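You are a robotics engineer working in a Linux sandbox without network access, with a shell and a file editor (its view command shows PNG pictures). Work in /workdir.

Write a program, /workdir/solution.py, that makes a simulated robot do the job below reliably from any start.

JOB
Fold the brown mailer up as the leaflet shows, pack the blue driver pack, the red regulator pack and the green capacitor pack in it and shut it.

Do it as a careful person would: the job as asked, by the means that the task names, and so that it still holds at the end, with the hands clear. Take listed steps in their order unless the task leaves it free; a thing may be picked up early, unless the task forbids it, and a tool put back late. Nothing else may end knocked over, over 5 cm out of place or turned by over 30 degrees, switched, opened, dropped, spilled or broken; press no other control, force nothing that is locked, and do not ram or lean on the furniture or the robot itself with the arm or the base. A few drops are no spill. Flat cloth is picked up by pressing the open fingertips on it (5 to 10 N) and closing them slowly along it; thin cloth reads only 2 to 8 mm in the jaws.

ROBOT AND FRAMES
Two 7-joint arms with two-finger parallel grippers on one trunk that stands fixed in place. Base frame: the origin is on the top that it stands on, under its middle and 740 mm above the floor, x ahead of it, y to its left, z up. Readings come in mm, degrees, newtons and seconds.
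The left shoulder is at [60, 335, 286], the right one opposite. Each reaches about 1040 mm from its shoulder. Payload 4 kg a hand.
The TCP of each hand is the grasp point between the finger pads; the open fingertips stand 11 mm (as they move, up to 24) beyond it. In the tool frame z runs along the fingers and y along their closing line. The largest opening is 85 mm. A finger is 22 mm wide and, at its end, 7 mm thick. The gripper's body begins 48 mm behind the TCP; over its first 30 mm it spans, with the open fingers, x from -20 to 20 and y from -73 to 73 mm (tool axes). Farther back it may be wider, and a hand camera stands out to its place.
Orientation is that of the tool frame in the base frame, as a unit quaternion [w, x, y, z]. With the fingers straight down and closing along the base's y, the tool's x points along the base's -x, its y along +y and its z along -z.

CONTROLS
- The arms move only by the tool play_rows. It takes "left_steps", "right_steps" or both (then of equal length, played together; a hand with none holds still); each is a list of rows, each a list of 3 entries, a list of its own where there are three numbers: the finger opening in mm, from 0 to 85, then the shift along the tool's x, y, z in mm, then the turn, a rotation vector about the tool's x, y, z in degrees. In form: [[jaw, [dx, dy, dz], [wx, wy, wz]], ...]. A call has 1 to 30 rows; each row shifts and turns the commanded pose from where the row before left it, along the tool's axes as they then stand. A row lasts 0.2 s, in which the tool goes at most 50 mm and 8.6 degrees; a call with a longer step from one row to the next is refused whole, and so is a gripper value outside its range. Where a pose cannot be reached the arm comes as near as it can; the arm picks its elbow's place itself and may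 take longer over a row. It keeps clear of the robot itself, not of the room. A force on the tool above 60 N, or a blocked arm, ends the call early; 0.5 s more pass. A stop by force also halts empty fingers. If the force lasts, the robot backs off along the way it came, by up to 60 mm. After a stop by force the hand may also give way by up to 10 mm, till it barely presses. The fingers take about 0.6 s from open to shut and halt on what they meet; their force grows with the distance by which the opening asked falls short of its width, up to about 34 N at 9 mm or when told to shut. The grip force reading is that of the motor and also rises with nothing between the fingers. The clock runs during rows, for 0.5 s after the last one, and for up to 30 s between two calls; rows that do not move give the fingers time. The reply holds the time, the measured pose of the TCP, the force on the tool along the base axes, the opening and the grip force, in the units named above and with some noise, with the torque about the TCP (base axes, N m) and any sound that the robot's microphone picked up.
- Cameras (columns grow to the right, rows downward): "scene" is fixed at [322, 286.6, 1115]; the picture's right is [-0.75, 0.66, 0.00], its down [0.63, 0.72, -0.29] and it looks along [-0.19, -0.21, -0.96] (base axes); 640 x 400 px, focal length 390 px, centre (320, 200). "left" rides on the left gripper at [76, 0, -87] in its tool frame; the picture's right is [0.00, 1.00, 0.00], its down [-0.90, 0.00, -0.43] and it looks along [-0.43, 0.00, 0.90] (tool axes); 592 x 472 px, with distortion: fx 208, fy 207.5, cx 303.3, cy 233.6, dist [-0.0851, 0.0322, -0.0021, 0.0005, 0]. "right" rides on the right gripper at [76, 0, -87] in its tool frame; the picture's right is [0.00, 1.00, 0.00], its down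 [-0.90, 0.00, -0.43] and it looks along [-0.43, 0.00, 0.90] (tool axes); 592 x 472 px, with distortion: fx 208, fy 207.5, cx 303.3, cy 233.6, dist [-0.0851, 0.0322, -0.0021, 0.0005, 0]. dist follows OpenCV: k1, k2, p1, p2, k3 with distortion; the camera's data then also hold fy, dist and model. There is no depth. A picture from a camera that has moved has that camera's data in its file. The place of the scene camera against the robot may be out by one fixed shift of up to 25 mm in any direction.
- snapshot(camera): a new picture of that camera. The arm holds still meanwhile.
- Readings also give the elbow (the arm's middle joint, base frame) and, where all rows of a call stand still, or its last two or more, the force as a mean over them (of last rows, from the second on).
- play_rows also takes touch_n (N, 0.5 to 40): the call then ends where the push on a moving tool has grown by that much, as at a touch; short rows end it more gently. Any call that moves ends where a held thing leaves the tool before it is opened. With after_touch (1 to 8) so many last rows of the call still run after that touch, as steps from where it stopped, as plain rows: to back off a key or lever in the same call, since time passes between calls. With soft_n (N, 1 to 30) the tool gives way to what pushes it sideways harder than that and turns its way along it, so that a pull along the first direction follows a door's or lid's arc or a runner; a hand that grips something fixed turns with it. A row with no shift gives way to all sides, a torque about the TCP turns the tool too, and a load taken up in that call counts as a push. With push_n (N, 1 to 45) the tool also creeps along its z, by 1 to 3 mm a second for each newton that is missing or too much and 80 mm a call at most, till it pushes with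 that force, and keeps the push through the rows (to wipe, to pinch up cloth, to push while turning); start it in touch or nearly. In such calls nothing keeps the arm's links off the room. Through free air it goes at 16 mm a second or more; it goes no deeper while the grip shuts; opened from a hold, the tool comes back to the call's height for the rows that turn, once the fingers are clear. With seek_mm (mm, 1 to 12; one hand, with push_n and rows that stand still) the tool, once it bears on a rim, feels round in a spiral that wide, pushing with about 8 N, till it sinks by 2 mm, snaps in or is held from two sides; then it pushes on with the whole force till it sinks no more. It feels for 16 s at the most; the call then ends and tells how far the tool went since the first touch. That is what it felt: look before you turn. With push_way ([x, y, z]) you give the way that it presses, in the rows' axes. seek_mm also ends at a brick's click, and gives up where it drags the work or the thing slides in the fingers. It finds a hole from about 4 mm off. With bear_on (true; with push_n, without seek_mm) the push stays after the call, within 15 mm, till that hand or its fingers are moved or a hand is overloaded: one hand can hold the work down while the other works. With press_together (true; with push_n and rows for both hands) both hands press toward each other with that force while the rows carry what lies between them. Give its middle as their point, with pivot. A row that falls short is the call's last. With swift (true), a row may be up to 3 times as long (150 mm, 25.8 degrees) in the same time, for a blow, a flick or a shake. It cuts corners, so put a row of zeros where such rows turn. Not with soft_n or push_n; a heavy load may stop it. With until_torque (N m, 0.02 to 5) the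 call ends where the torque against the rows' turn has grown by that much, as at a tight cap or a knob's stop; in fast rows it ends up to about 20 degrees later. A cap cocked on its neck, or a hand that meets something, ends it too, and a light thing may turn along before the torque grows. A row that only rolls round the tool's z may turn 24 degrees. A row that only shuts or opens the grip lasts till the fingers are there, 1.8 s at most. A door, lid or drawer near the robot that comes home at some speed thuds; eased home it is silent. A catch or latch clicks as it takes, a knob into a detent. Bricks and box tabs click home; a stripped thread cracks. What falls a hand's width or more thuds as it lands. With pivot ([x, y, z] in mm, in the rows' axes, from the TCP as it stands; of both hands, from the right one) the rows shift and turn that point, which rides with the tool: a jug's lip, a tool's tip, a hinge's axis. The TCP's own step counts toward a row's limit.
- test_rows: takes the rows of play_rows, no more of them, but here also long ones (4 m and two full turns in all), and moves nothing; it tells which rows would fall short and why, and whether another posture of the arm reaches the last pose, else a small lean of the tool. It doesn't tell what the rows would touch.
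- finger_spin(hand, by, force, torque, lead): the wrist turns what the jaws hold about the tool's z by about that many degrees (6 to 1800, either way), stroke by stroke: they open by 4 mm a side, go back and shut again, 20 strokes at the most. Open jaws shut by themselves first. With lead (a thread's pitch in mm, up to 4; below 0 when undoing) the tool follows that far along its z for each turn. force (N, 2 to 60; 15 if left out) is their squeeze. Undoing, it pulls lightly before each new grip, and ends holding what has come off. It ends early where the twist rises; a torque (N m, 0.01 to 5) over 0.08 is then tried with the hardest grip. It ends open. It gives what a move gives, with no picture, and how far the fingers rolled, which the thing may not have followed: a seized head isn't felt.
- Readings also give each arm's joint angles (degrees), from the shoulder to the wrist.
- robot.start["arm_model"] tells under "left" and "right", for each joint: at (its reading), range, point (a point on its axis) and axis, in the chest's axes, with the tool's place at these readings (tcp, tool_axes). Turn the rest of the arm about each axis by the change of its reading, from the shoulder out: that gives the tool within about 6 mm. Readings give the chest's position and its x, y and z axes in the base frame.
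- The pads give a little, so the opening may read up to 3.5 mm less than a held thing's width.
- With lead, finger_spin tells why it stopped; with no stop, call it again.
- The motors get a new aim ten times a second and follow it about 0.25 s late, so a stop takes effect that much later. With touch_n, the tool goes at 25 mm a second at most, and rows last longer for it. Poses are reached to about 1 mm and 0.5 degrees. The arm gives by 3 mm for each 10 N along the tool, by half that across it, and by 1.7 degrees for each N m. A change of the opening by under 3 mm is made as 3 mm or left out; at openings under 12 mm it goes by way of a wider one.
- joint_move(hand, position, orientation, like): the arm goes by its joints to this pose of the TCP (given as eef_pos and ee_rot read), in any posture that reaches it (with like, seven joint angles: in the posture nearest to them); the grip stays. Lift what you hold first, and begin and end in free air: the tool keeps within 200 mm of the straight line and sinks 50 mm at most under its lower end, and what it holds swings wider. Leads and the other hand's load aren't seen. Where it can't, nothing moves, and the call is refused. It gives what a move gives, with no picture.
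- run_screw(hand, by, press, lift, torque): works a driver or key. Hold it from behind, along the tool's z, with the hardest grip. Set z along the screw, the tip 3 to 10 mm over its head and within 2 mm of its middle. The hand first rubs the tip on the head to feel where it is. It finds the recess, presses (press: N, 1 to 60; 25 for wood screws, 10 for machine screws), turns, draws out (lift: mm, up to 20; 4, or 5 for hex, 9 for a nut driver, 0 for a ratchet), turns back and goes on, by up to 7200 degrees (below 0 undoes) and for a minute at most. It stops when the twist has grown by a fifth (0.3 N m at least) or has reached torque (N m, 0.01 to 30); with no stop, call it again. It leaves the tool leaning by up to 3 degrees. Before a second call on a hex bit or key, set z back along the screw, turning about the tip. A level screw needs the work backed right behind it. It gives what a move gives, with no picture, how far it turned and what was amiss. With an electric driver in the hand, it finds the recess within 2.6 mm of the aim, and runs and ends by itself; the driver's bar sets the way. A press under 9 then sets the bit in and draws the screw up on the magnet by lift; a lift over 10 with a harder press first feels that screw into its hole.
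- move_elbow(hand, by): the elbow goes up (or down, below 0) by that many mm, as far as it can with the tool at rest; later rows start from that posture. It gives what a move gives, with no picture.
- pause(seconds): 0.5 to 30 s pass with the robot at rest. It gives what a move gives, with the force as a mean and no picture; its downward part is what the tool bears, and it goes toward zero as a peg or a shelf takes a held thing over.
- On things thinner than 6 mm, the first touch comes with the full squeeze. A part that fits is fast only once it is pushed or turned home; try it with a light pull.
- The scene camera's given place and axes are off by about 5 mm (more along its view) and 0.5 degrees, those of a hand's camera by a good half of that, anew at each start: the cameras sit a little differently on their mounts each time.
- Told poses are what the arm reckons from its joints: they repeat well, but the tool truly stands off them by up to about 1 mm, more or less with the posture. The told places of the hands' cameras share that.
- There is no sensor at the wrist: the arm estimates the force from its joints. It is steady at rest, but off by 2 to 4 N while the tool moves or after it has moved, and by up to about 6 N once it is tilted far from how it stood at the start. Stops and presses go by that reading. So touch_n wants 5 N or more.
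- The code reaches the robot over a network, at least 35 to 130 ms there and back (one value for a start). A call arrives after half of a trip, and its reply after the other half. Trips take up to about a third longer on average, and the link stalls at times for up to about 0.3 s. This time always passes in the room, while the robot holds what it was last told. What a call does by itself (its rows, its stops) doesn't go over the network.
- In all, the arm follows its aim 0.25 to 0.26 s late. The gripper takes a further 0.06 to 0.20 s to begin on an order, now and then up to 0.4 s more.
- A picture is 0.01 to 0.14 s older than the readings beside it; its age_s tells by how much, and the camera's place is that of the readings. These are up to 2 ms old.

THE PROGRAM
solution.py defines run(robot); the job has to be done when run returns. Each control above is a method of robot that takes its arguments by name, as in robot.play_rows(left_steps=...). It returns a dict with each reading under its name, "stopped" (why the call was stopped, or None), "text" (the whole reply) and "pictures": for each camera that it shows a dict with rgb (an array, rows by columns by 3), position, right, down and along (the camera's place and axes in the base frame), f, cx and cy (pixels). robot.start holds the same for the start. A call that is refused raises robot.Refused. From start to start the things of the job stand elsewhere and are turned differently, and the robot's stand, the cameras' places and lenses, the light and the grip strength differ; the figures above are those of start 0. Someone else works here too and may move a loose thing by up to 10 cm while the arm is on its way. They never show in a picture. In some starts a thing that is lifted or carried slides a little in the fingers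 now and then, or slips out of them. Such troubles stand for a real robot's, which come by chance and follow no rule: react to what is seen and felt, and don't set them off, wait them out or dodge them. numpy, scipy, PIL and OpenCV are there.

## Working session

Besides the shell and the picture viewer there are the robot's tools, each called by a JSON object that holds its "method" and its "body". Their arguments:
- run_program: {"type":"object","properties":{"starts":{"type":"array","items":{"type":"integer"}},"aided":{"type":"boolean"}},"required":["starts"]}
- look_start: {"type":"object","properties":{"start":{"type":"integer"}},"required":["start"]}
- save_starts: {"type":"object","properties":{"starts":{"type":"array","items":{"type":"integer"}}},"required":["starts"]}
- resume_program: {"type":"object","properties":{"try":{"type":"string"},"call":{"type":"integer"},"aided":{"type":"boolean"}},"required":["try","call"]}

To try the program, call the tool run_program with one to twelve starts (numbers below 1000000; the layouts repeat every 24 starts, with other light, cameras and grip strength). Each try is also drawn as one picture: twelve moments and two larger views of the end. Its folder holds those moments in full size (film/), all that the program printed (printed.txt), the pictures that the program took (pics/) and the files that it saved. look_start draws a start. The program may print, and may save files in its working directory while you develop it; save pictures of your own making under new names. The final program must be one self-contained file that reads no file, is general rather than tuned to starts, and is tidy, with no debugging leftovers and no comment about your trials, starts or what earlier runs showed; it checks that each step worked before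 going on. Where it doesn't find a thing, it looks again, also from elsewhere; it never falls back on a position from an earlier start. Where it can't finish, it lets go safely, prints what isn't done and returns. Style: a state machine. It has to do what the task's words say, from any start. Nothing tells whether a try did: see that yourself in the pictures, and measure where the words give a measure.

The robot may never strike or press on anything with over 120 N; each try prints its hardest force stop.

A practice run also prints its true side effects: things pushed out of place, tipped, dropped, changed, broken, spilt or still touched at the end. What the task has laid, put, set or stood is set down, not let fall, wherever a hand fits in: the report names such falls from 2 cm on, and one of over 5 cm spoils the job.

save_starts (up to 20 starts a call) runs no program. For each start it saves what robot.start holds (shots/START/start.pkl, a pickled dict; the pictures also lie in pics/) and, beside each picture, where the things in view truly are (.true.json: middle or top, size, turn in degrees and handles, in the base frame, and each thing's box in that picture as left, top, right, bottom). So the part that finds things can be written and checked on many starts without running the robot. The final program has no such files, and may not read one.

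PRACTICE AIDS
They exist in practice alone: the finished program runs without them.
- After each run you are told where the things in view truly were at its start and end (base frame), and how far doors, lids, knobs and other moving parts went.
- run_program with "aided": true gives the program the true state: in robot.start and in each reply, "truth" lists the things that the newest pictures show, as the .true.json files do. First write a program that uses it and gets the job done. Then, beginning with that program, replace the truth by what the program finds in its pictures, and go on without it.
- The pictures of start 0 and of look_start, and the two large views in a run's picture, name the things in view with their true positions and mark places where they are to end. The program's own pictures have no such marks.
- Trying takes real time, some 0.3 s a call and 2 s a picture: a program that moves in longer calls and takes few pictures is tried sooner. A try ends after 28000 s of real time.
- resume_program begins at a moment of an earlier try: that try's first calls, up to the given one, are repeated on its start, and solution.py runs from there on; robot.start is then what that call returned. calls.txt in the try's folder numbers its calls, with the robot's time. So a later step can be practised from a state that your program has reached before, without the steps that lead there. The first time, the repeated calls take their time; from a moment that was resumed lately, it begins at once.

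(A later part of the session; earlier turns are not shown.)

{"method": "run_program", "body": {"starts": [289,266,268,262,250,261,267,254]}}

```text
start 289: the program ran to its end; ended at 1289 s after 517 calls; force stops 0; side effects: none; picture: runs/079_start289/film.png
truly, at the start (base frame, mm): brown mailer middle [133.0, -49.0, 2.0], turned -87.0 degrees; blue driver pack middle [270.0, 323.0, 11.0], turned -20.0 degrees; brown mailer inside top [137.0, -49.0, 3.0], turned -87.0 degrees; red regulator pack middle [333.0, -305.0, 11.0], turned -164.0 degrees; green capacitor pack middle [239.0, 219.0, 11.0], turned -104.0 degrees; leaflet middle [475.0, 315.0, 133.0], turned -79.0 degrees; brown mailer right lid wing middle [322.0, -152.0, 2.0], turned to 0.0 degrees (shut 90.0, open 0.0); brown mailer tuck flap middle [404.0, -36.0, 2.0], turned to -0.0 degrees (shut 90.0, open 0.0); brown mailer lid middle [317.0, -40.0, 2.0], turned to -0.0 degrees (shut 90.0, open 0.0); brown mailer right back ear middle [230.0, -166.0, 2.0], turned to 0.0 degrees (shut 90.0, open 0.0); brown mailer back wall middle [226.0, -44.0, 2.0], turned to -0.0 degrees (shut 90.0, open 0.0); brown mailer left lid wing middle [311.0, 72.0, 2.0], turned to 0.0 degrees (shut 90.0, open 0.0); brown mailer right wall top middle [141.0, -218.0, 2.0], turned to 0.0 degrees (shut 90.0, open 0.0); brown mailer right inner wall middle [143.0, -254.0, 2.0], turned to 0.0 degrees (shut 90.0, open 0.0); brown mailer right outer wall middle [140.0, -181.0, 2.0], turned to -0.0 degrees (shut 90.0, open 0.0)
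truly, at the end (base frame, mm): brown mailer right wall top middle [301.0, -176.0, 69.0], turned to 82.4 degrees (shut 90.0, open 0.0); brown mailer left wall top middle [314.0, 14.0, 69.0], turned to 87.6 degrees (shut 90.0, open 0.0); brown mailer lid middle [308.0, -81.0, 66.0], turned to 91.4 degrees (shut 90.0, open 0.0); brown mailer right lid wing middle [303.0, -168.0, 41.0], turned to 89.4 degrees (shut 90.0, open 0.0); brown mailer left lid wing middle [314.0, 6.0, 41.0], turned to 89.2 degrees (shut 90.0, open 0.0); brown mailer right inner wall middle [301.0, -172.0, 36.0], turned to 96.9 degrees (shut 90.0, open 0.0); brown mailer right outer wall middle [301.0, -180.0, 35.0], turned to 89.6 degrees (shut 90.0, open 0.0); brown mailer left inner wall middle [313.0, 10.0, 36.0], turned to 91.7 degrees (shut 90.0, open 0.0); brown mailer left outer wall middle [314.0, 17.0, 35.0], turned to 89.6 degrees (shut 90.0, open 0.0); brown mailer front wall middle [248.0, -77.0, 35.0], turned to 89.4 degrees (shut 90.0, open 0.0); brown mailer back wall middle [366.0, -85.0, 35.0], turned to 90.8 degrees (shut 90.0, open 0.0); leaflet middle [475.0, 315.0, 133.0], turned -79.0 degrees
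truly, parts that move: brown mailer right lid wing turns from 90 (shut) to 0 (open) degrees: 0 at the start, 0 to 153.1 on the way, 89.4 at the end; brown mailer tuck flap turns from 90 (shut) to 0 (open) degrees: -0 at the start, -0 to 122.8 on the way, 88.2 at the end; brown mailer lid turns from 90 (shut) to 0 (open) degrees: -0 at the start, -40.3 to 91.5 on the way, 91.4 at the end; brown mailer right back ear turns from 90 (shut) to 0 (open) degrees: 0 at the start, 0 to 149 on the way, 89.5 at the end; brown mailer back wall turns from 90 (shut) to 0 (open) degrees: -0 at the start, -0 to 131.2 on the way, 90.8 at the end; brown mailer left lid wing turns from 90 (shut) to 0 (open) degrees: 0 at the start, 0 to 153.1 on the way, 89.2 at the end; brown mailer right wall top turns from 90 (shut) to 0 (open) degrees: 0 at the start, 0 to 99.7 on the way, 82.4 at the end; brown mailer right inner wall turns from 90 (shut) to 0 (open) degrees: 0 at the start, 0 to 99.1 on the way, 96.9 at the end
Trouble with clearing the work place: the blue pack is not between the fingers
Trouble with clearing the work place: stopped in row 4 (left hand): the held thing left the tool; the commanded pose is now the measured one
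The mailer is folded, packed and shut.

start 266: the program ran to its end; ended at 1286 s after 521 calls; force stops 0; side effects: none; picture: runs/079_start266/film.png
truly, at the start (base frame, mm): brown mailer middle [151.0, -6.0, 2.0], turned -104.0 degrees; blue driver pack middle [55.0, 206.0, 11.0], turned 1.0 degrees; brown mailer inside top [155.0, -7.0, 3.0], turned -104.0 degrees; red regulator pack middle [179.0, -416.0, 11.0], turned 180.0 degrees; green capacitor pack middle [214.0, 363.0, 11.0], turned 48.0 degrees; leaflet middle [428.0, 330.0, 133.0], turned -85.0 degrees; brown mailer tuck flap middle [414.0, -73.0, 2.0], turned to -0.0 degrees (shut 90.0, open 0.0); brown mailer right lid wing middle [302.0, -160.0, 2.0], turned to 0.0 degrees (shut 90.0, open 0.0); brown mailer lid middle [329.0, -52.0, 2.0], turned to -0.0 degrees (shut 90.0, open 0.0); brown mailer left lid wing middle [357.0, 57.0, 2.0], turned to 0.0 degrees (shut 90.0, open 0.0); brown mailer right back ear middle [210.0, -146.0, 2.0], turned to 0.0 degrees (shut 90.0, open 0.0); brown mailer back wall middle [241.0, -29.0, 2.0], turned to -0.0 degrees (shut 90.0, open 0.0); brown mailer left inner wall middle [202.0, 193.0, 2.0], turned to 0.0 degrees (shut 90.0, open 0.0); brown mailer left back ear middle [270.0, 89.0, 2.0], turned to 0.0 degrees (shut 90.0, open 0.0)
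truly, at the end (base frame, mm): brown mailer lid middle [390.0, -97.0, 66.0], turned to 91.1 degrees (shut 90.0, open 0.0); brown mailer front wall middle [415.0, -43.0, 35.0], turned to 89.3 degrees (shut 90.0, open 0.0); brown mailer tuck flap middle [413.0, -46.0, 34.0], turned to 88.5 degrees (shut 90.0, open 0.0); brown mailer left wall top middle [476.0, -137.0, 69.0], turned to 89.1 degrees (shut 90.0, open 0.0); brown mailer back wall middle [365.0, -150.0, 35.0], turned to 91.1 degrees (shut 90.0, open 0.0); brown mailer right wall top middle [303.0, -57.0, 68.0], turned to 93.1 degrees (shut 90.0, open 0.0); brown mailer left lid wing middle [468.0, -134.0, 41.0], turned to 89.5 degrees (shut 90.0, open 0.0); brown mailer left inner wall middle [473.0, -135.0, 36.0], turned to 90.3 degrees (shut 90.0, open 0.0); brown mailer left outer wall middle [479.0, -138.0, 35.0], turned to 89.6 degrees (shut 90.0, open 0.0); brown mailer right inner wall middle [307.0, -59.0, 35.0], turned to 86.3 degrees (shut 90.0, open 0.0); brown mailer right outer wall middle [300.0, -56.0, 35.0], turned to 89.6 degrees (shut 90.0, open 0.0); leaflet middle [428.0, 330.0, 133.0], turned -85.0 degrees
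truly, parts that move: brown mailer tuck flap turns from 90 (shut) to 0 (open) degrees: -0 at the start, -0 to 118.8 on the way, 88.5 at the end; brown mailer right lid wing turns from 90 (shut) to 0 (open) degrees: 0 at the start, 0 to 152.9 on the way, 89.8 at the end; brown mailer lid turns from 90 (shut) to 0 (open) degrees: -0 at the start, -40.3 to 91.3 on the way, 91.1 at the end; brown mailer left lid wing turns from 90 (shut) to 0 (open) degrees: 0 at the start, 0 to 151.9 on the way, 89.5 at the end; brown mailer right back ear turns from 90 (shut) to 0 (open) degrees: 0 at the start, 0 to 152.4 on the way, 89.5 at the end; brown mailer back wall turns from 90 (shut) to 0 (open) degrees: -0 at the start, -0.1 to 131.4 on the way, 91.1 at the end; brown mailer left inner wall turns from 90 (shut) to 0 (open) degrees: 0 at the start, 0 to 98.8 on the way, 90.3 at the end; brown mailer left back ear turns from 90 (shut) to 0 (open) degrees: 0 at the start, 0 to 148.7 on the way, 89.5 at the end
Trouble with the front wall: the mailer is not where it was
The mailer is folded, packed and shut.

start 268: the program ran to its end; ended at 1205 s after 488 calls; force stops 0; side effects: none; picture: runs/079_start268/film.png
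truly, at the start (base frame, mm): brown mailer middle [197.0, 367.0, 2.0], turned -100.0 degrees; blue driver pack middle [46.0, 730.0, 11.0], turned -81.0 degrees; brown mailer inside top [200.0, 366.0, 3.0], turned -100.0 degrees; red regulator pack middle [228.0, 41.0, 11.0], turned 120.0 degrees; green capacitor pack middle [306.0, 679.0, 11.0], turned 46.0 degrees; leaflet middle [482.0, -428.0, 133.0], turned -90.0 degrees; leaflet middle [512.0, 729.0, 133.0], turned -93.0 degrees; brown mailer left lid wing middle [397.0, 445.0, 2.0], turned to 0.0 degrees (shut 90.0, open 0.0); brown mailer left back ear middle [308.0, 470.0, 2.0], turned to 0.0 degrees (shut 90.0, open 0.0); card divider middle [246.0, -200.0, 48.0], turned -90.0 degrees; brown mailer left inner wall middle [232.0, 569.0, 2.0], turned to 0.0 degrees (shut 90.0, open 0.0); brown mailer left wall top middle [226.0, 533.0, 2.0], turned to 0.0 degrees (shut 90.0, open 0.0); brown mailer left outer wall middle [220.0, 497.0, 2.0], turned to -0.0 degrees (shut 90.0, open 0.0); card divider middle [202.0, -200.0, 48.0], turned -90.0 degrees; brown mailer lid middle [377.0, 335.0, 2.0], turned to -0.0 degrees (shut 90.0, open 0.0); grid tote middle [180.0, -430.0, 36.0], turned -90.0 degrees
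truly, at the end (base frame, mm): brown mailer right wall top middle [361.0, 316.0, 69.0], turned to 90.0 degrees (shut 90.0, open 0.0); brown mailer left wall top middle [429.0, 138.0, 69.0], turned to 82.6 degrees (shut 90.0, open 0.0); brown mailer lid middle [395.0, 227.0, 66.0], turned to 91.1 degrees (shut 90.0, open 0.0); brown mailer right lid wing middle [363.0, 308.0, 41.0], turned to 89.3 degrees (shut 90.0, open 0.0); brown mailer right outer wall middle [360.0, 319.0, 35.0], turned to 89.6 degrees (shut 90.0, open 0.0); brown mailer right inner wall middle [363.0, 312.0, 36.0], turned to 89.4 degrees (shut 90.0, open 0.0); brown mailer left lid wing middle [425.0, 145.0, 41.0], turned to 89.8 degrees (shut 90.0, open 0.0); brown mailer left inner wall middle [428.0, 142.0, 36.0], turned to 96.7 degrees (shut 90.0, open 0.0); brown mailer left outer wall middle [430.0, 135.0, 35.0], turned to 89.6 degrees (shut 90.0, open 0.0); brown mailer back wall middle [341.0, 206.0, 35.0], turned to 91.1 degrees (shut 90.0, open 0.0); brown mailer front wall middle [451.0, 248.0, 35.0], turned to 89.2 degrees (shut 90.0, open 0.0); brown mailer tuck flap middle [448.0, 247.0, 34.0], turned to 88.5 degrees (shut 90.0, open 0.0)
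truly, parts that move: brown mailer left lid wing turns from 90 (shut) to 0 (open) degrees: 0 at the start, 0 to 152.4 on the way, 89.8 at the end; brown mailer left back ear turns from 90 (shut) to 0 (open) degrees: 0 at the start, 0 to 151.8 on the way, 89.5 at the end; brown mailer left inner wall turns from 90 (shut) to 0 (open) degrees: 0 at the start, 0 to 98.2 on the way, 96.7 at the end; brown mailer left wall top turns from 90 (shut) to 0 (open) degrees: 0 at the start, 0 to 99.6 on the way, 82.6 at the end; brown mailer left outer wall turns from 90 (shut) to 0 (open) degrees: -0 at the start, -0 to 90.4 on the way, 89.6 at the end; brown mailer lid turns from 90 (shut) to 0 (open) degrees: -0 at the start, -38.7 to 91.3 on the way, 91.1 at the end; brown mailer back wall turns from 90 (shut) to 0 (open) degrees: -0 at the start, -0 to 131.6 on the way, 91.1 at the end; brown mailer tuck flap turns from 90 (shut) to 0 (open) degrees: -0 at the start, -0 to 122.8 on the way, 88.5 at the end
Trouble with packing: the red pack is not between the fingers
The mailer is folded, packed and shut.

start 262: the program ran to its end; ended at 1148 s after 465 calls; force stops 0; side effects: none; picture: runs/079_start262/film.png
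truly, at the start (base frame, mm): brown mailer middle [196.0, -93.0, 2.0], turned 76.0 degrees; blue driver pack middle [212.0, -385.0, 11.0], turned -114.0 degrees; brown mailer inside top [192.0, -92.0, 3.0], turned 76.0 degrees; red regulator pack middle [70.0, 150.0, 11.0], turned -1.0 degrees; green capacitor pack middle [14.0, -456.0, 11.0], turned -120.0 degrees; brown mailer right front ear middle [315.0, 1.0, 2.0], turned to -0.0 degrees (shut 90.0, open 0.0); brown mailer front wall middle [285.0, -116.0, 2.0], turned to 0.0 degrees (shut 90.0, open 0.0); brown mailer left front ear middle [254.0, -234.0, 2.0], turned to -0.0 degrees (shut 90.0, open 0.0); brown mailer right outer wall middle [229.0, 34.0, 2.0], turned to -0.0 degrees (shut 90.0, open 0.0); brown mailer right wall top middle [238.0, 70.0, 2.0], turned to 0.0 degrees (shut 90.0, open 0.0); brown mailer right inner wall middle [247.0, 105.0, 2.0], turned to 0.0 degrees (shut 90.0, open 0.0)
truly, at the end (base frame, mm): brown mailer right wall top middle [244.0, -102.0, 68.0], turned to 93.5 degrees (shut 90.0, open 0.0); brown mailer back wall middle [192.0, -3.0, 35.0], turned to 91.1 degrees (shut 90.0, open 0.0); brown mailer lid middle [162.0, -53.0, 66.0], turned to 91.2 degrees (shut 90.0, open 0.0); brown mailer right lid wing middle [238.0, -97.0, 41.0], turned to 89.2 degrees (shut 90.0, open 0.0); brown mailer left wall top middle [80.0, -5.0, 69.0], turned to 81.1 degrees (shut 90.0, open 0.0); brown mailer right outer wall middle [247.0, -104.0, 35.0], turned to 89.6 degrees (shut 90.0, open 0.0); brown mailer right inner wall middle [241.0, -100.0, 35.0], turned to 85.9 degrees (shut 90.0, open 0.0); brown mailer front wall middle [132.0, -105.0, 35.0], turned to 89.3 degrees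 (shut 90.0, open 0.0); brown mailer tuck flap middle [134.0, -102.0, 34.0], turned to 88.5 degrees (shut 90.0, open 0.0); brown mailer left inner wall middle [83.0, -7.0, 37.0], turned to 98.2 degrees (shut 90.0, open 0.0); brown mailer left outer wall middle [77.0, -4.0, 35.0], turned to 89.7 degrees (shut 90.0, open 0.0)
truly, parts that move: brown mailer right front ear turns from 90 (shut) to 0 (open) degrees: -0 at the start, -54.6 to 157.5 on the way, 89.5 at the end; brown mailer front wall turns from 90 (shut) to 0 (open) degrees: 0 at the start, 0 to 153.9 on the way, 89.3 at the end; brown mailer left front ear turns from 90 (shut) to 0 (open) degrees: -0 at the start, -54.6 to 154.5 on the way, 89.5 at the end; brown mailer right outer wall turns from 90 (shut) to 0 (open) degrees: -0 at the start, -0 to 90.4 on the way, 89.6 at the end; brown mailer right wall top turns from 90 (shut) to 0 (open) degrees: 0 at the start, 0 to 99.6 on the way, 93.5 at the end; brown mailer right inner wall turns from 90 (shut) to 0 (open) degrees: 0 at the start, 0 to 98.1 on the way, 85.9 at the end; brown mailer left inner wall turns from 90 (shut) to 0 (open) degrees: 0 at the start, 0 to 99.1 on the way, 98.2 at the end; brown mailer left wall top turns from 90 (shut) to 0 (open) degrees: 0 at the start, 0 to 99.6 on the way, 81.1 at the end
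Trouble with packing: the red pack is not between the fingers
The mailer is folded, packed and shut.

start 250: the program ran to its end; ended at 1016 s after 421 calls; force stops 0; side effects: none; picture: runs/079_start250/film.png
truly, at the start (base frame, mm): brown mailer middle [180.0, 61.0, 2.0], turned 97.0 degrees; blue driver pack middle [188.0, -295.0, 11.0], turned -60.0 degrees; brown mailer inside top [176.0, 60.0, 3.0], turned 97.0 degrees; red regulator pack middle [260.0, 390.0, 11.0], turned -81.0 degrees; green capacitor pack middle [70.0, -165.0, 11.0], turned 145.0 degrees; brown mailer left front ear middle [286.0, -48.0, 2.0], turned to -0.0 degrees (shut 90.0, open 0.0); brown mailer left inner wall middle [206.0, -143.0, 2.0], turned to 0.0 degrees (shut 90.0, open 0.0); brown mailer left wall top middle [201.0, -107.0, 2.0], turned to 0.0 degrees (shut 90.0, open 0.0); brown mailer left outer wall middle [197.0, -70.0, 2.0], turned to -0.0 degrees (shut 90.0, open 0.0); brown mailer front wall middle [271.0, 73.0, 2.0], turned to 0.0 degrees (shut 90.0, open 0.0); brown mailer right front ear middle [255.0, 193.0, 2.0], turned to -0.0 degrees (shut 90.0, open 0.0); brown mailer left back ear middle [105.0, -71.0, 2.0], turned to 0.0 degrees (shut 90.0, open 0.0)
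truly, at the end (base frame, mm): brown mailer right wall top middle [310.0, 20.0, 69.0], turned to 84.7 degrees (shut 90.0, open 0.0); brown mailer left wall top middle [323.0, -170.0, 69.0], turned to 88.5 degrees (shut 90.0, open 0.0); brown mailer lid middle [316.0, -75.0, 66.0], turned to 91.1 degrees (shut 90.0, open 0.0); brown mailer right lid wing middle [309.0, 11.0, 41.0], turned to 90.8 degrees (shut 90.0, open 0.0); brown mailer left lid wing middle [321.0, -162.0, 41.0], turned to 90.5 degrees (shut 90.0, open 0.0); brown mailer right inner wall middle [310.0, 16.0, 36.0], turned to 94.6 degrees (shut 90.0, open 0.0); brown mailer right outer wall middle [309.0, 23.0, 35.0], turned to 89.6 degrees (shut 90.0, open 0.0); brown mailer left outer wall middle [323.0, -173.0, 35.0], turned to 89.6 degrees (shut 90.0, open 0.0); brown mailer left inner wall middle [322.0, -166.0, 36.0], turned to 90.9 degrees (shut 90.0, open 0.0); brown mailer back wall middle [258.0, -79.0, 35.0], turned to 91.1 degrees (shut 90.0, open 0.0); brown mailer tuck flap middle [372.0, -71.0, 34.0], turned to 88.5 degrees (shut 90.0, open 0.0); brown mailer front wall middle [375.0, -71.0, 35.0], turned to 89.3 degrees (shut 90.0, open 0.0)
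truly, parts that move: brown mailer left front ear turns from 90 (shut) to 0 (open) degrees: -0 at the start, -51.5 to 157.1 on the way, 89.5 at the end; brown mailer left inner wall turns from 90 (shut) to 0 (open) degrees: 0 at the start, 0 to 98.8 on the way, 90.9 at the end; brown mailer left wall top turns from 90 (shut) to 0 (open) degrees: 0 at the start, 0 to 99.7 on the way, 88.5 at the end; brown mailer left outer wall turns from 90 (shut) to 0 (open) degrees: -0 at the start, -0 to 90.3 on the way, 89.6 at the end; brown mailer front wall turns from 90 (shut) to 0 (open) degrees: 0 at the start, 0 to 153 on the way, 89.3 at the end; brown mailer right front ear turns from 90 (shut) to 0 (open) degrees: -0 at the start, -51.5 to 158.5 on the way, 89.5 at the end; brown mailer left back ear turns from 90 (shut) to 0 (open) degrees: 0 at the start, 0 to 150.9 on the way, 89.5 at the end; brown mailer left lid wing turns from 90 (shut) to 0 (open) degrees: 0 at the start, 0 to 153.9 on the way, 90.5 at the end
The mailer is folded, packed and shut.

start 261: the program ran to its end; ended at 989 s after 410 calls; force stops 0; side effects: none; picture: runs/079_start261/film.png
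truly, at the start (base frame, mm): brown mailer middle [169.0, -119.0, 2.0], turned 70.0 degrees; blue driver pack middle [325.0, -407.0, 11.0], turned -167.0 degrees; brown mailer inside top [165.0, -117.0, 3.0], turned 70.0 degrees; red regulator pack middle [165.0, 248.0, 11.0], turned 165.0 degrees; green capacitor pack middle [207.0, -432.0, 11.0], turned -167.0 degrees; brown mailer right front ear middle [295.0, -35.0, 2.0], turned to -0.0 degrees (shut 90.0, open 0.0); brown mailer front wall middle [256.0, -150.0, 2.0], turned to 0.0 degrees (shut 90.0, open 0.0); brown mailer right outer wall middle [213.0, 6.0, 2.0], turned to -0.0 degrees (shut 90.0, open 0.0); brown mailer right wall top middle [225.0, 40.0, 2.0], turned to 0.0 degrees (shut 90.0, open 0.0); brown mailer right inner wall middle [237.0, 75.0, 2.0], turned to 0.0 degrees (shut 90.0, open 0.0); brown mailer left front ear middle [214.0, -263.0, 2.0], turned to -0.0 degrees (shut 90.0, open 0.0); brown mailer right back ear middle [123.0, 26.0, 2.0], turned to 0.0 degrees (shut 90.0, open 0.0); brown mailer back wall middle [81.0, -88.0, 2.0], turned to -0.0 degrees (shut 90.0, open 0.0)
truly, at the end (base frame, mm): brown mailer left wall top middle [456.0, 84.0, 69.0], turned to 89.4 degrees (shut 90.0, open 0.0); brown mailer lid middle [362.0, 73.0, 66.0], turned to 91.5 degrees (shut 90.0, open 0.0); brown mailer back wall middle [368.0, 15.0, 35.0], turned to 90.8 degrees (shut 90.0, open 0.0); brown mailer front wall middle [355.0, 133.0, 35.0], turned to 89.4 degrees (shut 90.0, open 0.0); brown mailer right wall top middle [267.0, 63.0, 69.0], turned to 88.1 degrees (shut 90.0, open 0.0); brown mailer tuck flap middle [355.0, 130.0, 34.0], turned to 88.1 degrees (shut 90.0, open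 0.0); brown mailer left inner wall middle [452.0, 84.0, 36.0], turned to 89.9 degrees (shut 90.0, open 0.0); brown mailer left outer wall middle [460.0, 84.0, 35.0], turned to 89.6 degrees (shut 90.0, open 0.0); brown mailer right inner wall middle [271.0, 64.0, 36.0], turned to 91.3 degrees (shut 90.0, open 0.0); brown mailer right outer wall middle [264.0, 63.0, 35.0], turned to 89.6 degrees (shut 90.0, open 0.0); card divider middle [286.0, 500.0, 48.0], turned 90.0 degrees; card divider middle [242.0, 500.0, 48.0], turned 90.0 degrees; card divider middle [198.0, 500.0, 48.0], turned 90.0 degrees
truly, parts that move: brown mailer right front ear turns from 90 (shut) to 0 (open) degrees: -0 at the start, -56.9 to 154.9 on the way, 89.5 at the end; brown mailer front wall turns from 90 (shut) to 0 (open) degrees: 0 at the start, 0 to 154.6 on the way, 89.4 at the end; brown mailer right outer wall turns from 90 (shut) to 0 (open) degrees: -0 at the start, -0 to 90.4 on the way, 89.6 at the end; brown mailer right wall top turns from 90 (shut) to 0 (open) degrees: 0 at the start, 0 to 99.6 on the way, 88.1 at the end; brown mailer right inner wall turns from 90 (shut) to 0 (open) degrees: 0 at the start, 0 to 98.2 on the way, 91.3 at the end; brown mailer left front ear turns from 90 (shut) to 0 (open) degrees: -0 at the start, -56.9 to 155.1 on the way, 89.5 at the end; brown mailer right back ear turns from 90 (shut) to 0 (open) degrees: 0 at the start, 0 to 147.1 on the way, 89.5 at the end; brown mailer back wall turns from 90 (shut) to 0 (open) degrees: -0 at the start, -0 to 130.3 on the way, 90.8 at the end
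Trouble with the ears: the joints of the left arm do not allow the move
The mailer is folded, packed and shut.

start 267: the program ran to its end; ended at 952 s after 418 calls; force stops 0; side effects: none; picture: runs/079_start267/film.png
truly, at the start (base frame, mm): brown mailer middle [280.0, -150.0, 2.0], turned 123.0 degrees; blue driver pack middle [231.0, -439.0, 11.0], turned 179.0 degrees; brown mailer inside top [277.0, -152.0, 3.0], turned 123.0 degrees; red regulator pack middle [168.0, 283.0, 11.0], turned 6.0 degrees; green capacitor pack middle [145.0, -556.0, 11.0], turned -153.0 degrees; brown mailer left front ear middle [423.0, -201.0, 2.0], turned to -0.0 degrees (shut 90.0, open 0.0); brown mailer front wall middle [357.0, -99.0, 2.0], turned to 0.0 degrees (shut 90.0, open 0.0); brown mailer left inner wall middle [393.0, -321.0, 2.0], turned to 0.0 degrees (shut 90.0, open 0.0); brown mailer left outer wall middle [353.0, -260.0, 2.0], turned to -0.0 degrees (shut 90.0, open 0.0); brown mailer right front ear middle [289.0, 1.0, 2.0], turned to -0.0 degrees (shut 90.0, open 0.0); brown mailer left wall top middle [373.0, -291.0, 2.0], turned to 0.0 degrees (shut 90.0, open 0.0); brown mailer left back ear middle [271.0, -302.0, 2.0], turned to 0.0 degrees (shut 90.0, open 0.0); brown mailer left lid wing middle [189.0, -345.0, 2.0], turned to 0.0 degrees (shut 90.0, open 0.0); brown mailer right outer wall middle [207.0, -40.0, 2.0], turned to -0.0 degrees (shut 90.0, open 0.0)
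truly, at the end (base frame, mm): brown mailer left wall top middle [332.0, -80.0, 69.0], turned to 89.4 degrees (shut 90.0, open 0.0); brown mailer right wall top middle [355.0, 109.0, 69.0], turned to 87.2 degrees (shut 90.0, open 0.0); brown mailer lid middle [343.0, 14.0, 66.0], turned to 91.2 degrees (shut 90.0, open 0.0); brown mailer left lid wing middle [332.0, -72.0, 41.0], turned to 89.1 degrees (shut 90.0, open 0.0); brown mailer right lid wing middle [354.0, 101.0, 41.0], turned to 89.1 degrees (shut 90.0, open 0.0); brown mailer left outer wall middle [331.0, -83.0, 35.0], turned to 89.6 degrees (shut 90.0, open 0.0); brown mailer left inner wall middle [332.0, -76.0, 36.0], turned to 90.0 degrees (shut 90.0, open 0.0); brown mailer right inner wall middle [355.0, 105.0, 36.0], turned to 92.2 degrees (shut 90.0, open 0.0); brown mailer right outer wall middle [356.0, 112.0, 35.0], turned to 89.6 degrees (shut 90.0, open 0.0); brown mailer back wall middle [286.0, 22.0, 35.0], turned to 91.1 degrees (shut 90.0, open 0.0); brown mailer front wall middle [403.0, 7.0, 35.0], turned to 89.3 degrees (shut 90.0, open 0.0); brown mailer tuck flap middle [400.0, 7.0, 34.0], turned to 88.5 degrees (shut 90.0, open 0.0)
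truly, parts that move: brown mailer left front ear turns from 90 (shut) to 0 (open) degrees: -0 at the start, -48.1 to 155 on the way, 89.5 at the end; brown mailer front wall turns from 90 (shut) to 0 (open) degrees: 0 at the start, 0 to 152.1 on the way, 89.3 at the end; brown mailer left inner wall turns from 90 (shut) to 0 (open) degrees: 0 at the start, 0 to 97.1 on the way, 90 at the end; brown mailer left outer wall turns from 90 (shut) to 0 (open) degrees: -0 at the start, -0 to 90.4 on the way, 89.6 at the end; brown mailer right front ear turns from 90 (shut) to 0 (open) degrees: -0 at the start, -48.1 to 158.2 on the way, 89.5 at the end; brown mailer left wall top turns from 90 (shut) to 0 (open) degrees: 0 at the start, 0 to 99.5 on the way, 89.4 at the end; brown mailer left back ear turns from 90 (shut) to 0 (open) degrees: 0 at the start, 0 to 144.8 on the way, 89.5 at the end; brown mailer left lid wing turns from 90 (shut) to 0 (open) degrees: 0 at the start, 0 to 150.9 on the way, 89.1 at the end
Trouble with the back wall: the joints of the left arm do not allow the move
Trouble with packing: the blue pack is not between the fingers
The mailer is folded, packed and shut.

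start 254: the program ran to its end; ended at 999 s after 409 calls; force stops 0; side effects: none; picture: runs/079_start254/film.png
truly, at the start (base frame, mm): brown mailer middle [224.0, -24.0, 2.0], turned 94.0 degrees; blue driver pack middle [238.0, -349.0, 11.0], turned -61.0 degrees; brown mailer inside top [220.0, -24.0, 3.0], turned 94.0 degrees; red regulator pack middle [60.0, 197.0, 11.0], turned -151.0 degrees; green capacitor pack middle [27.0, -234.0, 11.0], turned 12.0 degrees; brown mailer front wall middle [316.0, -17.0, 2.0], turned to 0.0 degrees (shut 90.0, open 0.0); brown mailer left front ear middle [324.0, -138.0, 2.0], turned to -0.0 degrees (shut 90.0, open 0.0); brown mailer right front ear middle [306.0, 104.0, 2.0], turned to -0.0 degrees (shut 90.0, open 0.0); brown mailer left outer wall middle [233.0, -155.0, 2.0], turned to -0.0 degrees (shut 90.0, open 0.0); brown mailer left wall top middle [236.0, -192.0, 2.0], turned to 0.0 degrees (shut 90.0, open 0.0); brown mailer right outer wall middle [214.0, 108.0, 2.0], turned to -0.0 degrees (shut 90.0, open 0.0); brown mailer left inner wall middle [239.0, -228.0, 2.0], turned to 0.0 degrees (shut 90.0, open 0.0); brown mailer back wall middle [131.0, -30.0, 2.0], turned to -0.0 degrees (shut 90.0, open 0.0); brown mailer right wall top middle [212.0, 145.0, 2.0], turned to 0.0 degrees (shut 90.0, open 0.0); brown mailer left back ear middle [142.0, -151.0, 2.0], turned to 0.0 degrees (shut 90.0, open 0.0); brown mailer right inner wall middle [209.0, 181.0, 2.0], turned to 0.0 degrees (shut 90.0, open 0.0)
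truly, at the end (base frame, mm): brown mailer left wall top middle [327.0, -60.0, 69.0], turned to 87.4 degrees (shut 90.0, open 0.0); brown mailer right wall top middle [358.0, 128.0, 69.0], turned to 85.8 degrees (shut 90.0, open 0.0); brown mailer lid middle [342.0, 34.0, 66.0], turned to 91.2 degrees (shut 90.0, open 0.0); brown mailer left lid wing middle [328.0, -52.0, 41.0], turned to 90.4 degrees (shut 90.0, open 0.0); brown mailer right lid wing middle [356.0, 120.0, 41.0], turned to 90.6 degrees (shut 90.0, open 0.0); brown mailer left outer wall middle [327.0, -63.0, 35.0], turned to 89.6 degrees (shut 90.0, open 0.0); brown mailer left inner wall middle [328.0, -56.0, 36.0], turned to 92.0 degrees (shut 90.0, open 0.0); brown mailer right inner wall middle [358.0, 124.0, 36.0], turned to 93.6 degrees (shut 90.0, open 0.0); brown mailer right outer wall middle [359.0, 131.0, 35.0], turned to 89.6 degrees (shut 90.0, open 0.0); brown mailer back wall middle [285.0, 43.0, 35.0], turned to 91.1 degrees (shut 90.0, open 0.0); brown mailer front wall middle [401.0, 24.0, 35.0], turned to 89.3 degrees (shut 90.0, open 0.0); brown mailer tuck flap middle [398.0, 25.0, 34.0], turned to 88.5 degrees (shut 90.0, open 0.0)
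truly, parts that move: brown mailer front wall turns from 90 (shut) to 0 (open) degrees: 0 at the start, 0 to 153.6 on the way, 89.3 at the end; brown mailer left front ear turns from 90 (shut) to 0 (open) degrees: -0 at the start, -53.4 to 153.3 on the way, 89.5 at the end; brown mailer right front ear turns from 90 (shut) to 0 (open) degrees: -0 at the start, -53.4 to 156.1 on the way, 89.5 at the end; brown mailer left outer wall turns from 90 (shut) to 0 (open) degrees: -0 at the start, -0.1 to 90.4 on the way, 89.6 at the end; brown mailer left wall top turns from 90 (shut) to 0 (open) degrees: 0 at the start, 0 to 99.7 on the way, 87.4 at the end; brown mailer right outer wall turns from 90 (shut) to 0 (open) degrees: -0 at the start, -0 to 90.1 on the way, 89.6 at the end; brown mailer left inner wall turns from 90 (shut) to 0 (open) degrees: 0 at the start, 0 to 98.2 on the way, 92 at the end; brown mailer back wall turns from 90 (shut) to 0 (open) degrees: -0 at the start, -0 to 133.7 on the way, 91.1 at the end
The mailer is folded, packed and shut.
```

```bash
cd /workdir && md5sum solution.py && ls runs | tail -12 && ls runs/079_start289 runs/079_start289/film && ls runs/079_start289/pics | wc -l
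```

```text
22ec949c855e144ed3e6b45341a4b716  solution.py
076_start271
076_start273
077_start264
078_start264
079_start250
079_start254
079_start261
079_start262
079_start266
079_start267
079_start268
079_start289
runs/079_start289:
calls.txt
film
film.png
pics
printed.txt
solution.py

runs/079_start289/film:
00_0s.png
01_40s.png
02_88s.png
03_160s.png
04_239s.png
05_308s.png
06_433s.png
07_542s.png
08_752s.png
09_1038s.png
10_1158s.png
11_1289s.png
196
```

View /workdir/runs/079_start289/film.png

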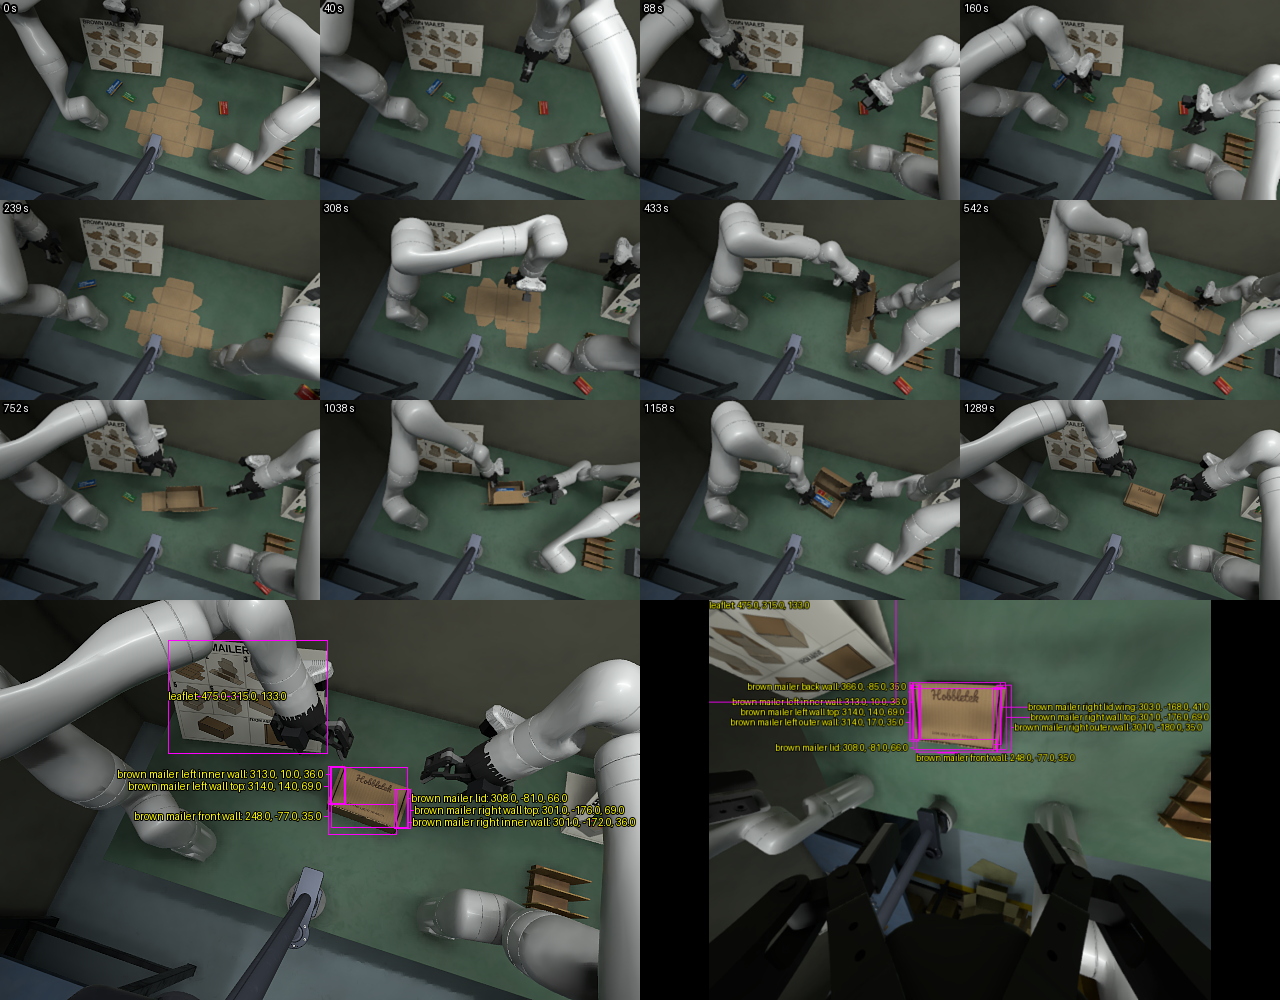

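```bash
cd /workdir && cat runs/079_start289/printed.txt | head -60; ls runs/079_start289/pics | tail -40; cat dev/sum.sh; cat tmp/rs.py | head -40
```

```text
Trouble with clearing the work place: the blue pack is not between the fingers
Trouble with clearing the work place: stopped in row 4 (left hand): the held thing left the tool; the commanded pose is now the measured one
The mailer is folded, packed and shut.
446_left.json
446_left.png
448_right.json
448_right.png
452_left.json
452_left.png
458_right.json
458_right.png
475_left.json
475_left.png
477_right.json
477_right.png
481_left.json
481_left.png
487_right.json
487_right.png
498_left.json
498_left.png
500_right.json
500_right.png
504_left.json
504_left.png
512_right.json
512_right.png
523_left.json
523_left.png
525_right.json
525_right.png
529_right.json
529_right.png
537_left.json
537_left.png
544_right.json
544_right.png
549_right.json
549_right.png
568_left.json
568_left.png
569_right.json
569_right.png
#!/bin/bash
# usage: sum.sh RUN ; one-glance summary of each start's log
for d in /workdir/runs/$1_*; do echo "--- ${d##*/}"; grep -h "^ *[0-9.]* == " $d/log.txt | awk '{printf "%s ",substr($3,1,5)}'; echo; grep -h "!!\|refused\|   test\|passed its limit\|blocked\|tuck\|Error" $d/log.txt | grep -v "is folded" | sed -E 's/ [LR]\[.*\|//' | cut -c1-130
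grep -h "pick" $d/log.txt | awk '{gsub(/[()]/,""); if ($9*$9+$10*$10>36 || $13*$13+$14*$14>16) print}' ; grep -h "  packed" $d/log.txt | awk '{$1="";printf "%s",$0}' | tr -d '.' ; echo; done
# survey of a real-file run from its saved pictures (no arm masks)
import sys,json,glob; sys.path.insert(0,'/workdir/dev')
from vlib import *
def views(run,a,b):
    cams={h:S.Camera() for h in S.HANDS}; V=[]
    for f in [f for f in sorted(glob.glob(f'/workdir/runs/{run}/pics/*.png')) if '/000_' not in f][a:b]:
        d=json.load(open(f[:-4]+'.json')); h='left' if 'left' in f else 'right'; d['rgb']=cv2.imread(f)[:,:,::-1]
        r,dn,al=(np.array(d[k]) for k in('right','down','along')); A=np.column_stack([r,dn,al])@np.array([[0,1,0],[-.903,0,-.43],[-.43,0,.903]])
        at=np.array(d['position'])-A@S.CAMERA_PLACE
        V.append(S.View(d,cams[h],np.vstack([S.POST_BALLS,S.gripper_balls(S.Pose(at,A,85),False)])))
    for c in cams.values(): c.balance([v for v in V if v.camera is c])
    return V,cams
if __name__=='__main__':
  for a in (0,16):
    V,cams=views('076_start264',a,a+16)
    b=S.fitted(S.Figure(S.MAILER,S.Place(181,98,71),{}),V,{},list(cams.values()),reaches=(4,3,2,2,1.5))
    f=S.located(S.pack_figure('blue',S.Place(0,0,0)),V,S.spots(S.vec(250,0,0),1500,10),range(0,180,12))
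    g=S.fitted(S.pack_figure('blue',S.Place(194,-206,-6)),V,{},reaches=(4,3,2),place_doubt=2.)
    for x in(f,g): print(x.place.x,x.place.y,x.place.yaw,x.support(V),x.colourful(V),x.score(V,2.))
    print([(round(s,2),n) for s,n in (g.support([v]) for v in V)])
    if a==0: sheet([draw(g,v,4,35) for v in V if g.support([v])[1]>20][:8],4,scale=1.0)
```

```bash
cd /workdir && cat > tmp/inbox.py <<'EOF'
# for each try: the last hand picture that shows most pack colour close together + the final film frame
import sys,glob,json,cv2,numpy as np
tiles=[]
for d in sorted(glob.glob(f'/workdir/runs/{sys.argv[1]}_*')):
    best=None
    fs=sorted(glob.glob(d+'/pics/*.png'),key=lambda f:int(f.split('/')[-1].split('_')[0]))
    for i,f in enumerate(fs):
        if i<len(fs)*0.5: continue
        im=cv2.imread(f); h=cv2.cvtColor(im,cv2.COLOR_BGR2HSV).astype(int)
        H,S,V=h[...,0],h[...,1],h[...,2]
        red=((H<6)|(H>172))&(S>150)&(V>50); blue=(H>98)&(H<122)&(S>150)&(V>50)
        if red.sum()<40 or blue.sum()<40: continue
        r=np.median(np.argwhere(red),0); b=np.median(np.argwhere(blue),0)
        if np.hypot(*(r-b))>110: continue
        best=best or []
        best.append((f,(r+b)/2,min(red.sum(),blue.sum())))
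    row=[]
    if best:
        top=max(x[2] for x in best)
        cand=[x for x in best if x[2]>0.35*top]
        f,c,_=cand[-1]
        im=cv2.copyMakeBorder(cv2.imread(f),120,120,120,120,cv2.BORDER_CONSTANT)
        y,x=int(c[0])+120,int(c[1])+120
        t=cv2.resize(im[y-80:y+80,x-100:x+100],(320,256))
        cv2.putText(t,d.split('_')[-1]+' '+f.split('/')[-1],(3,14),0,.45,(0,255,255),1)
    else: t=np.zeros((256,320,3),np.uint8)
    e=cv2.imread(sorted(glob.glob(d+'/film/*.png'))[-1]); hh,ww=e.shape[:2]
    e=cv2.resize(e[int(hh*.2):int(hh*.85),int(ww*.3):int(ww*.8)],(320,256))
    tiles.append(np.hstack([t,e]))
while len(tiles)%2: tiles.append(np.zeros_like(tiles[0]))
cv2.imwrite('/workdir/tmp/inbox.png',np.vstack([np.hstack(tiles[i:i+2]) for i in range(0,len(tiles),2)]))
EOF
python3 tmp/inbox.py 079
```

```text
(no output)
```

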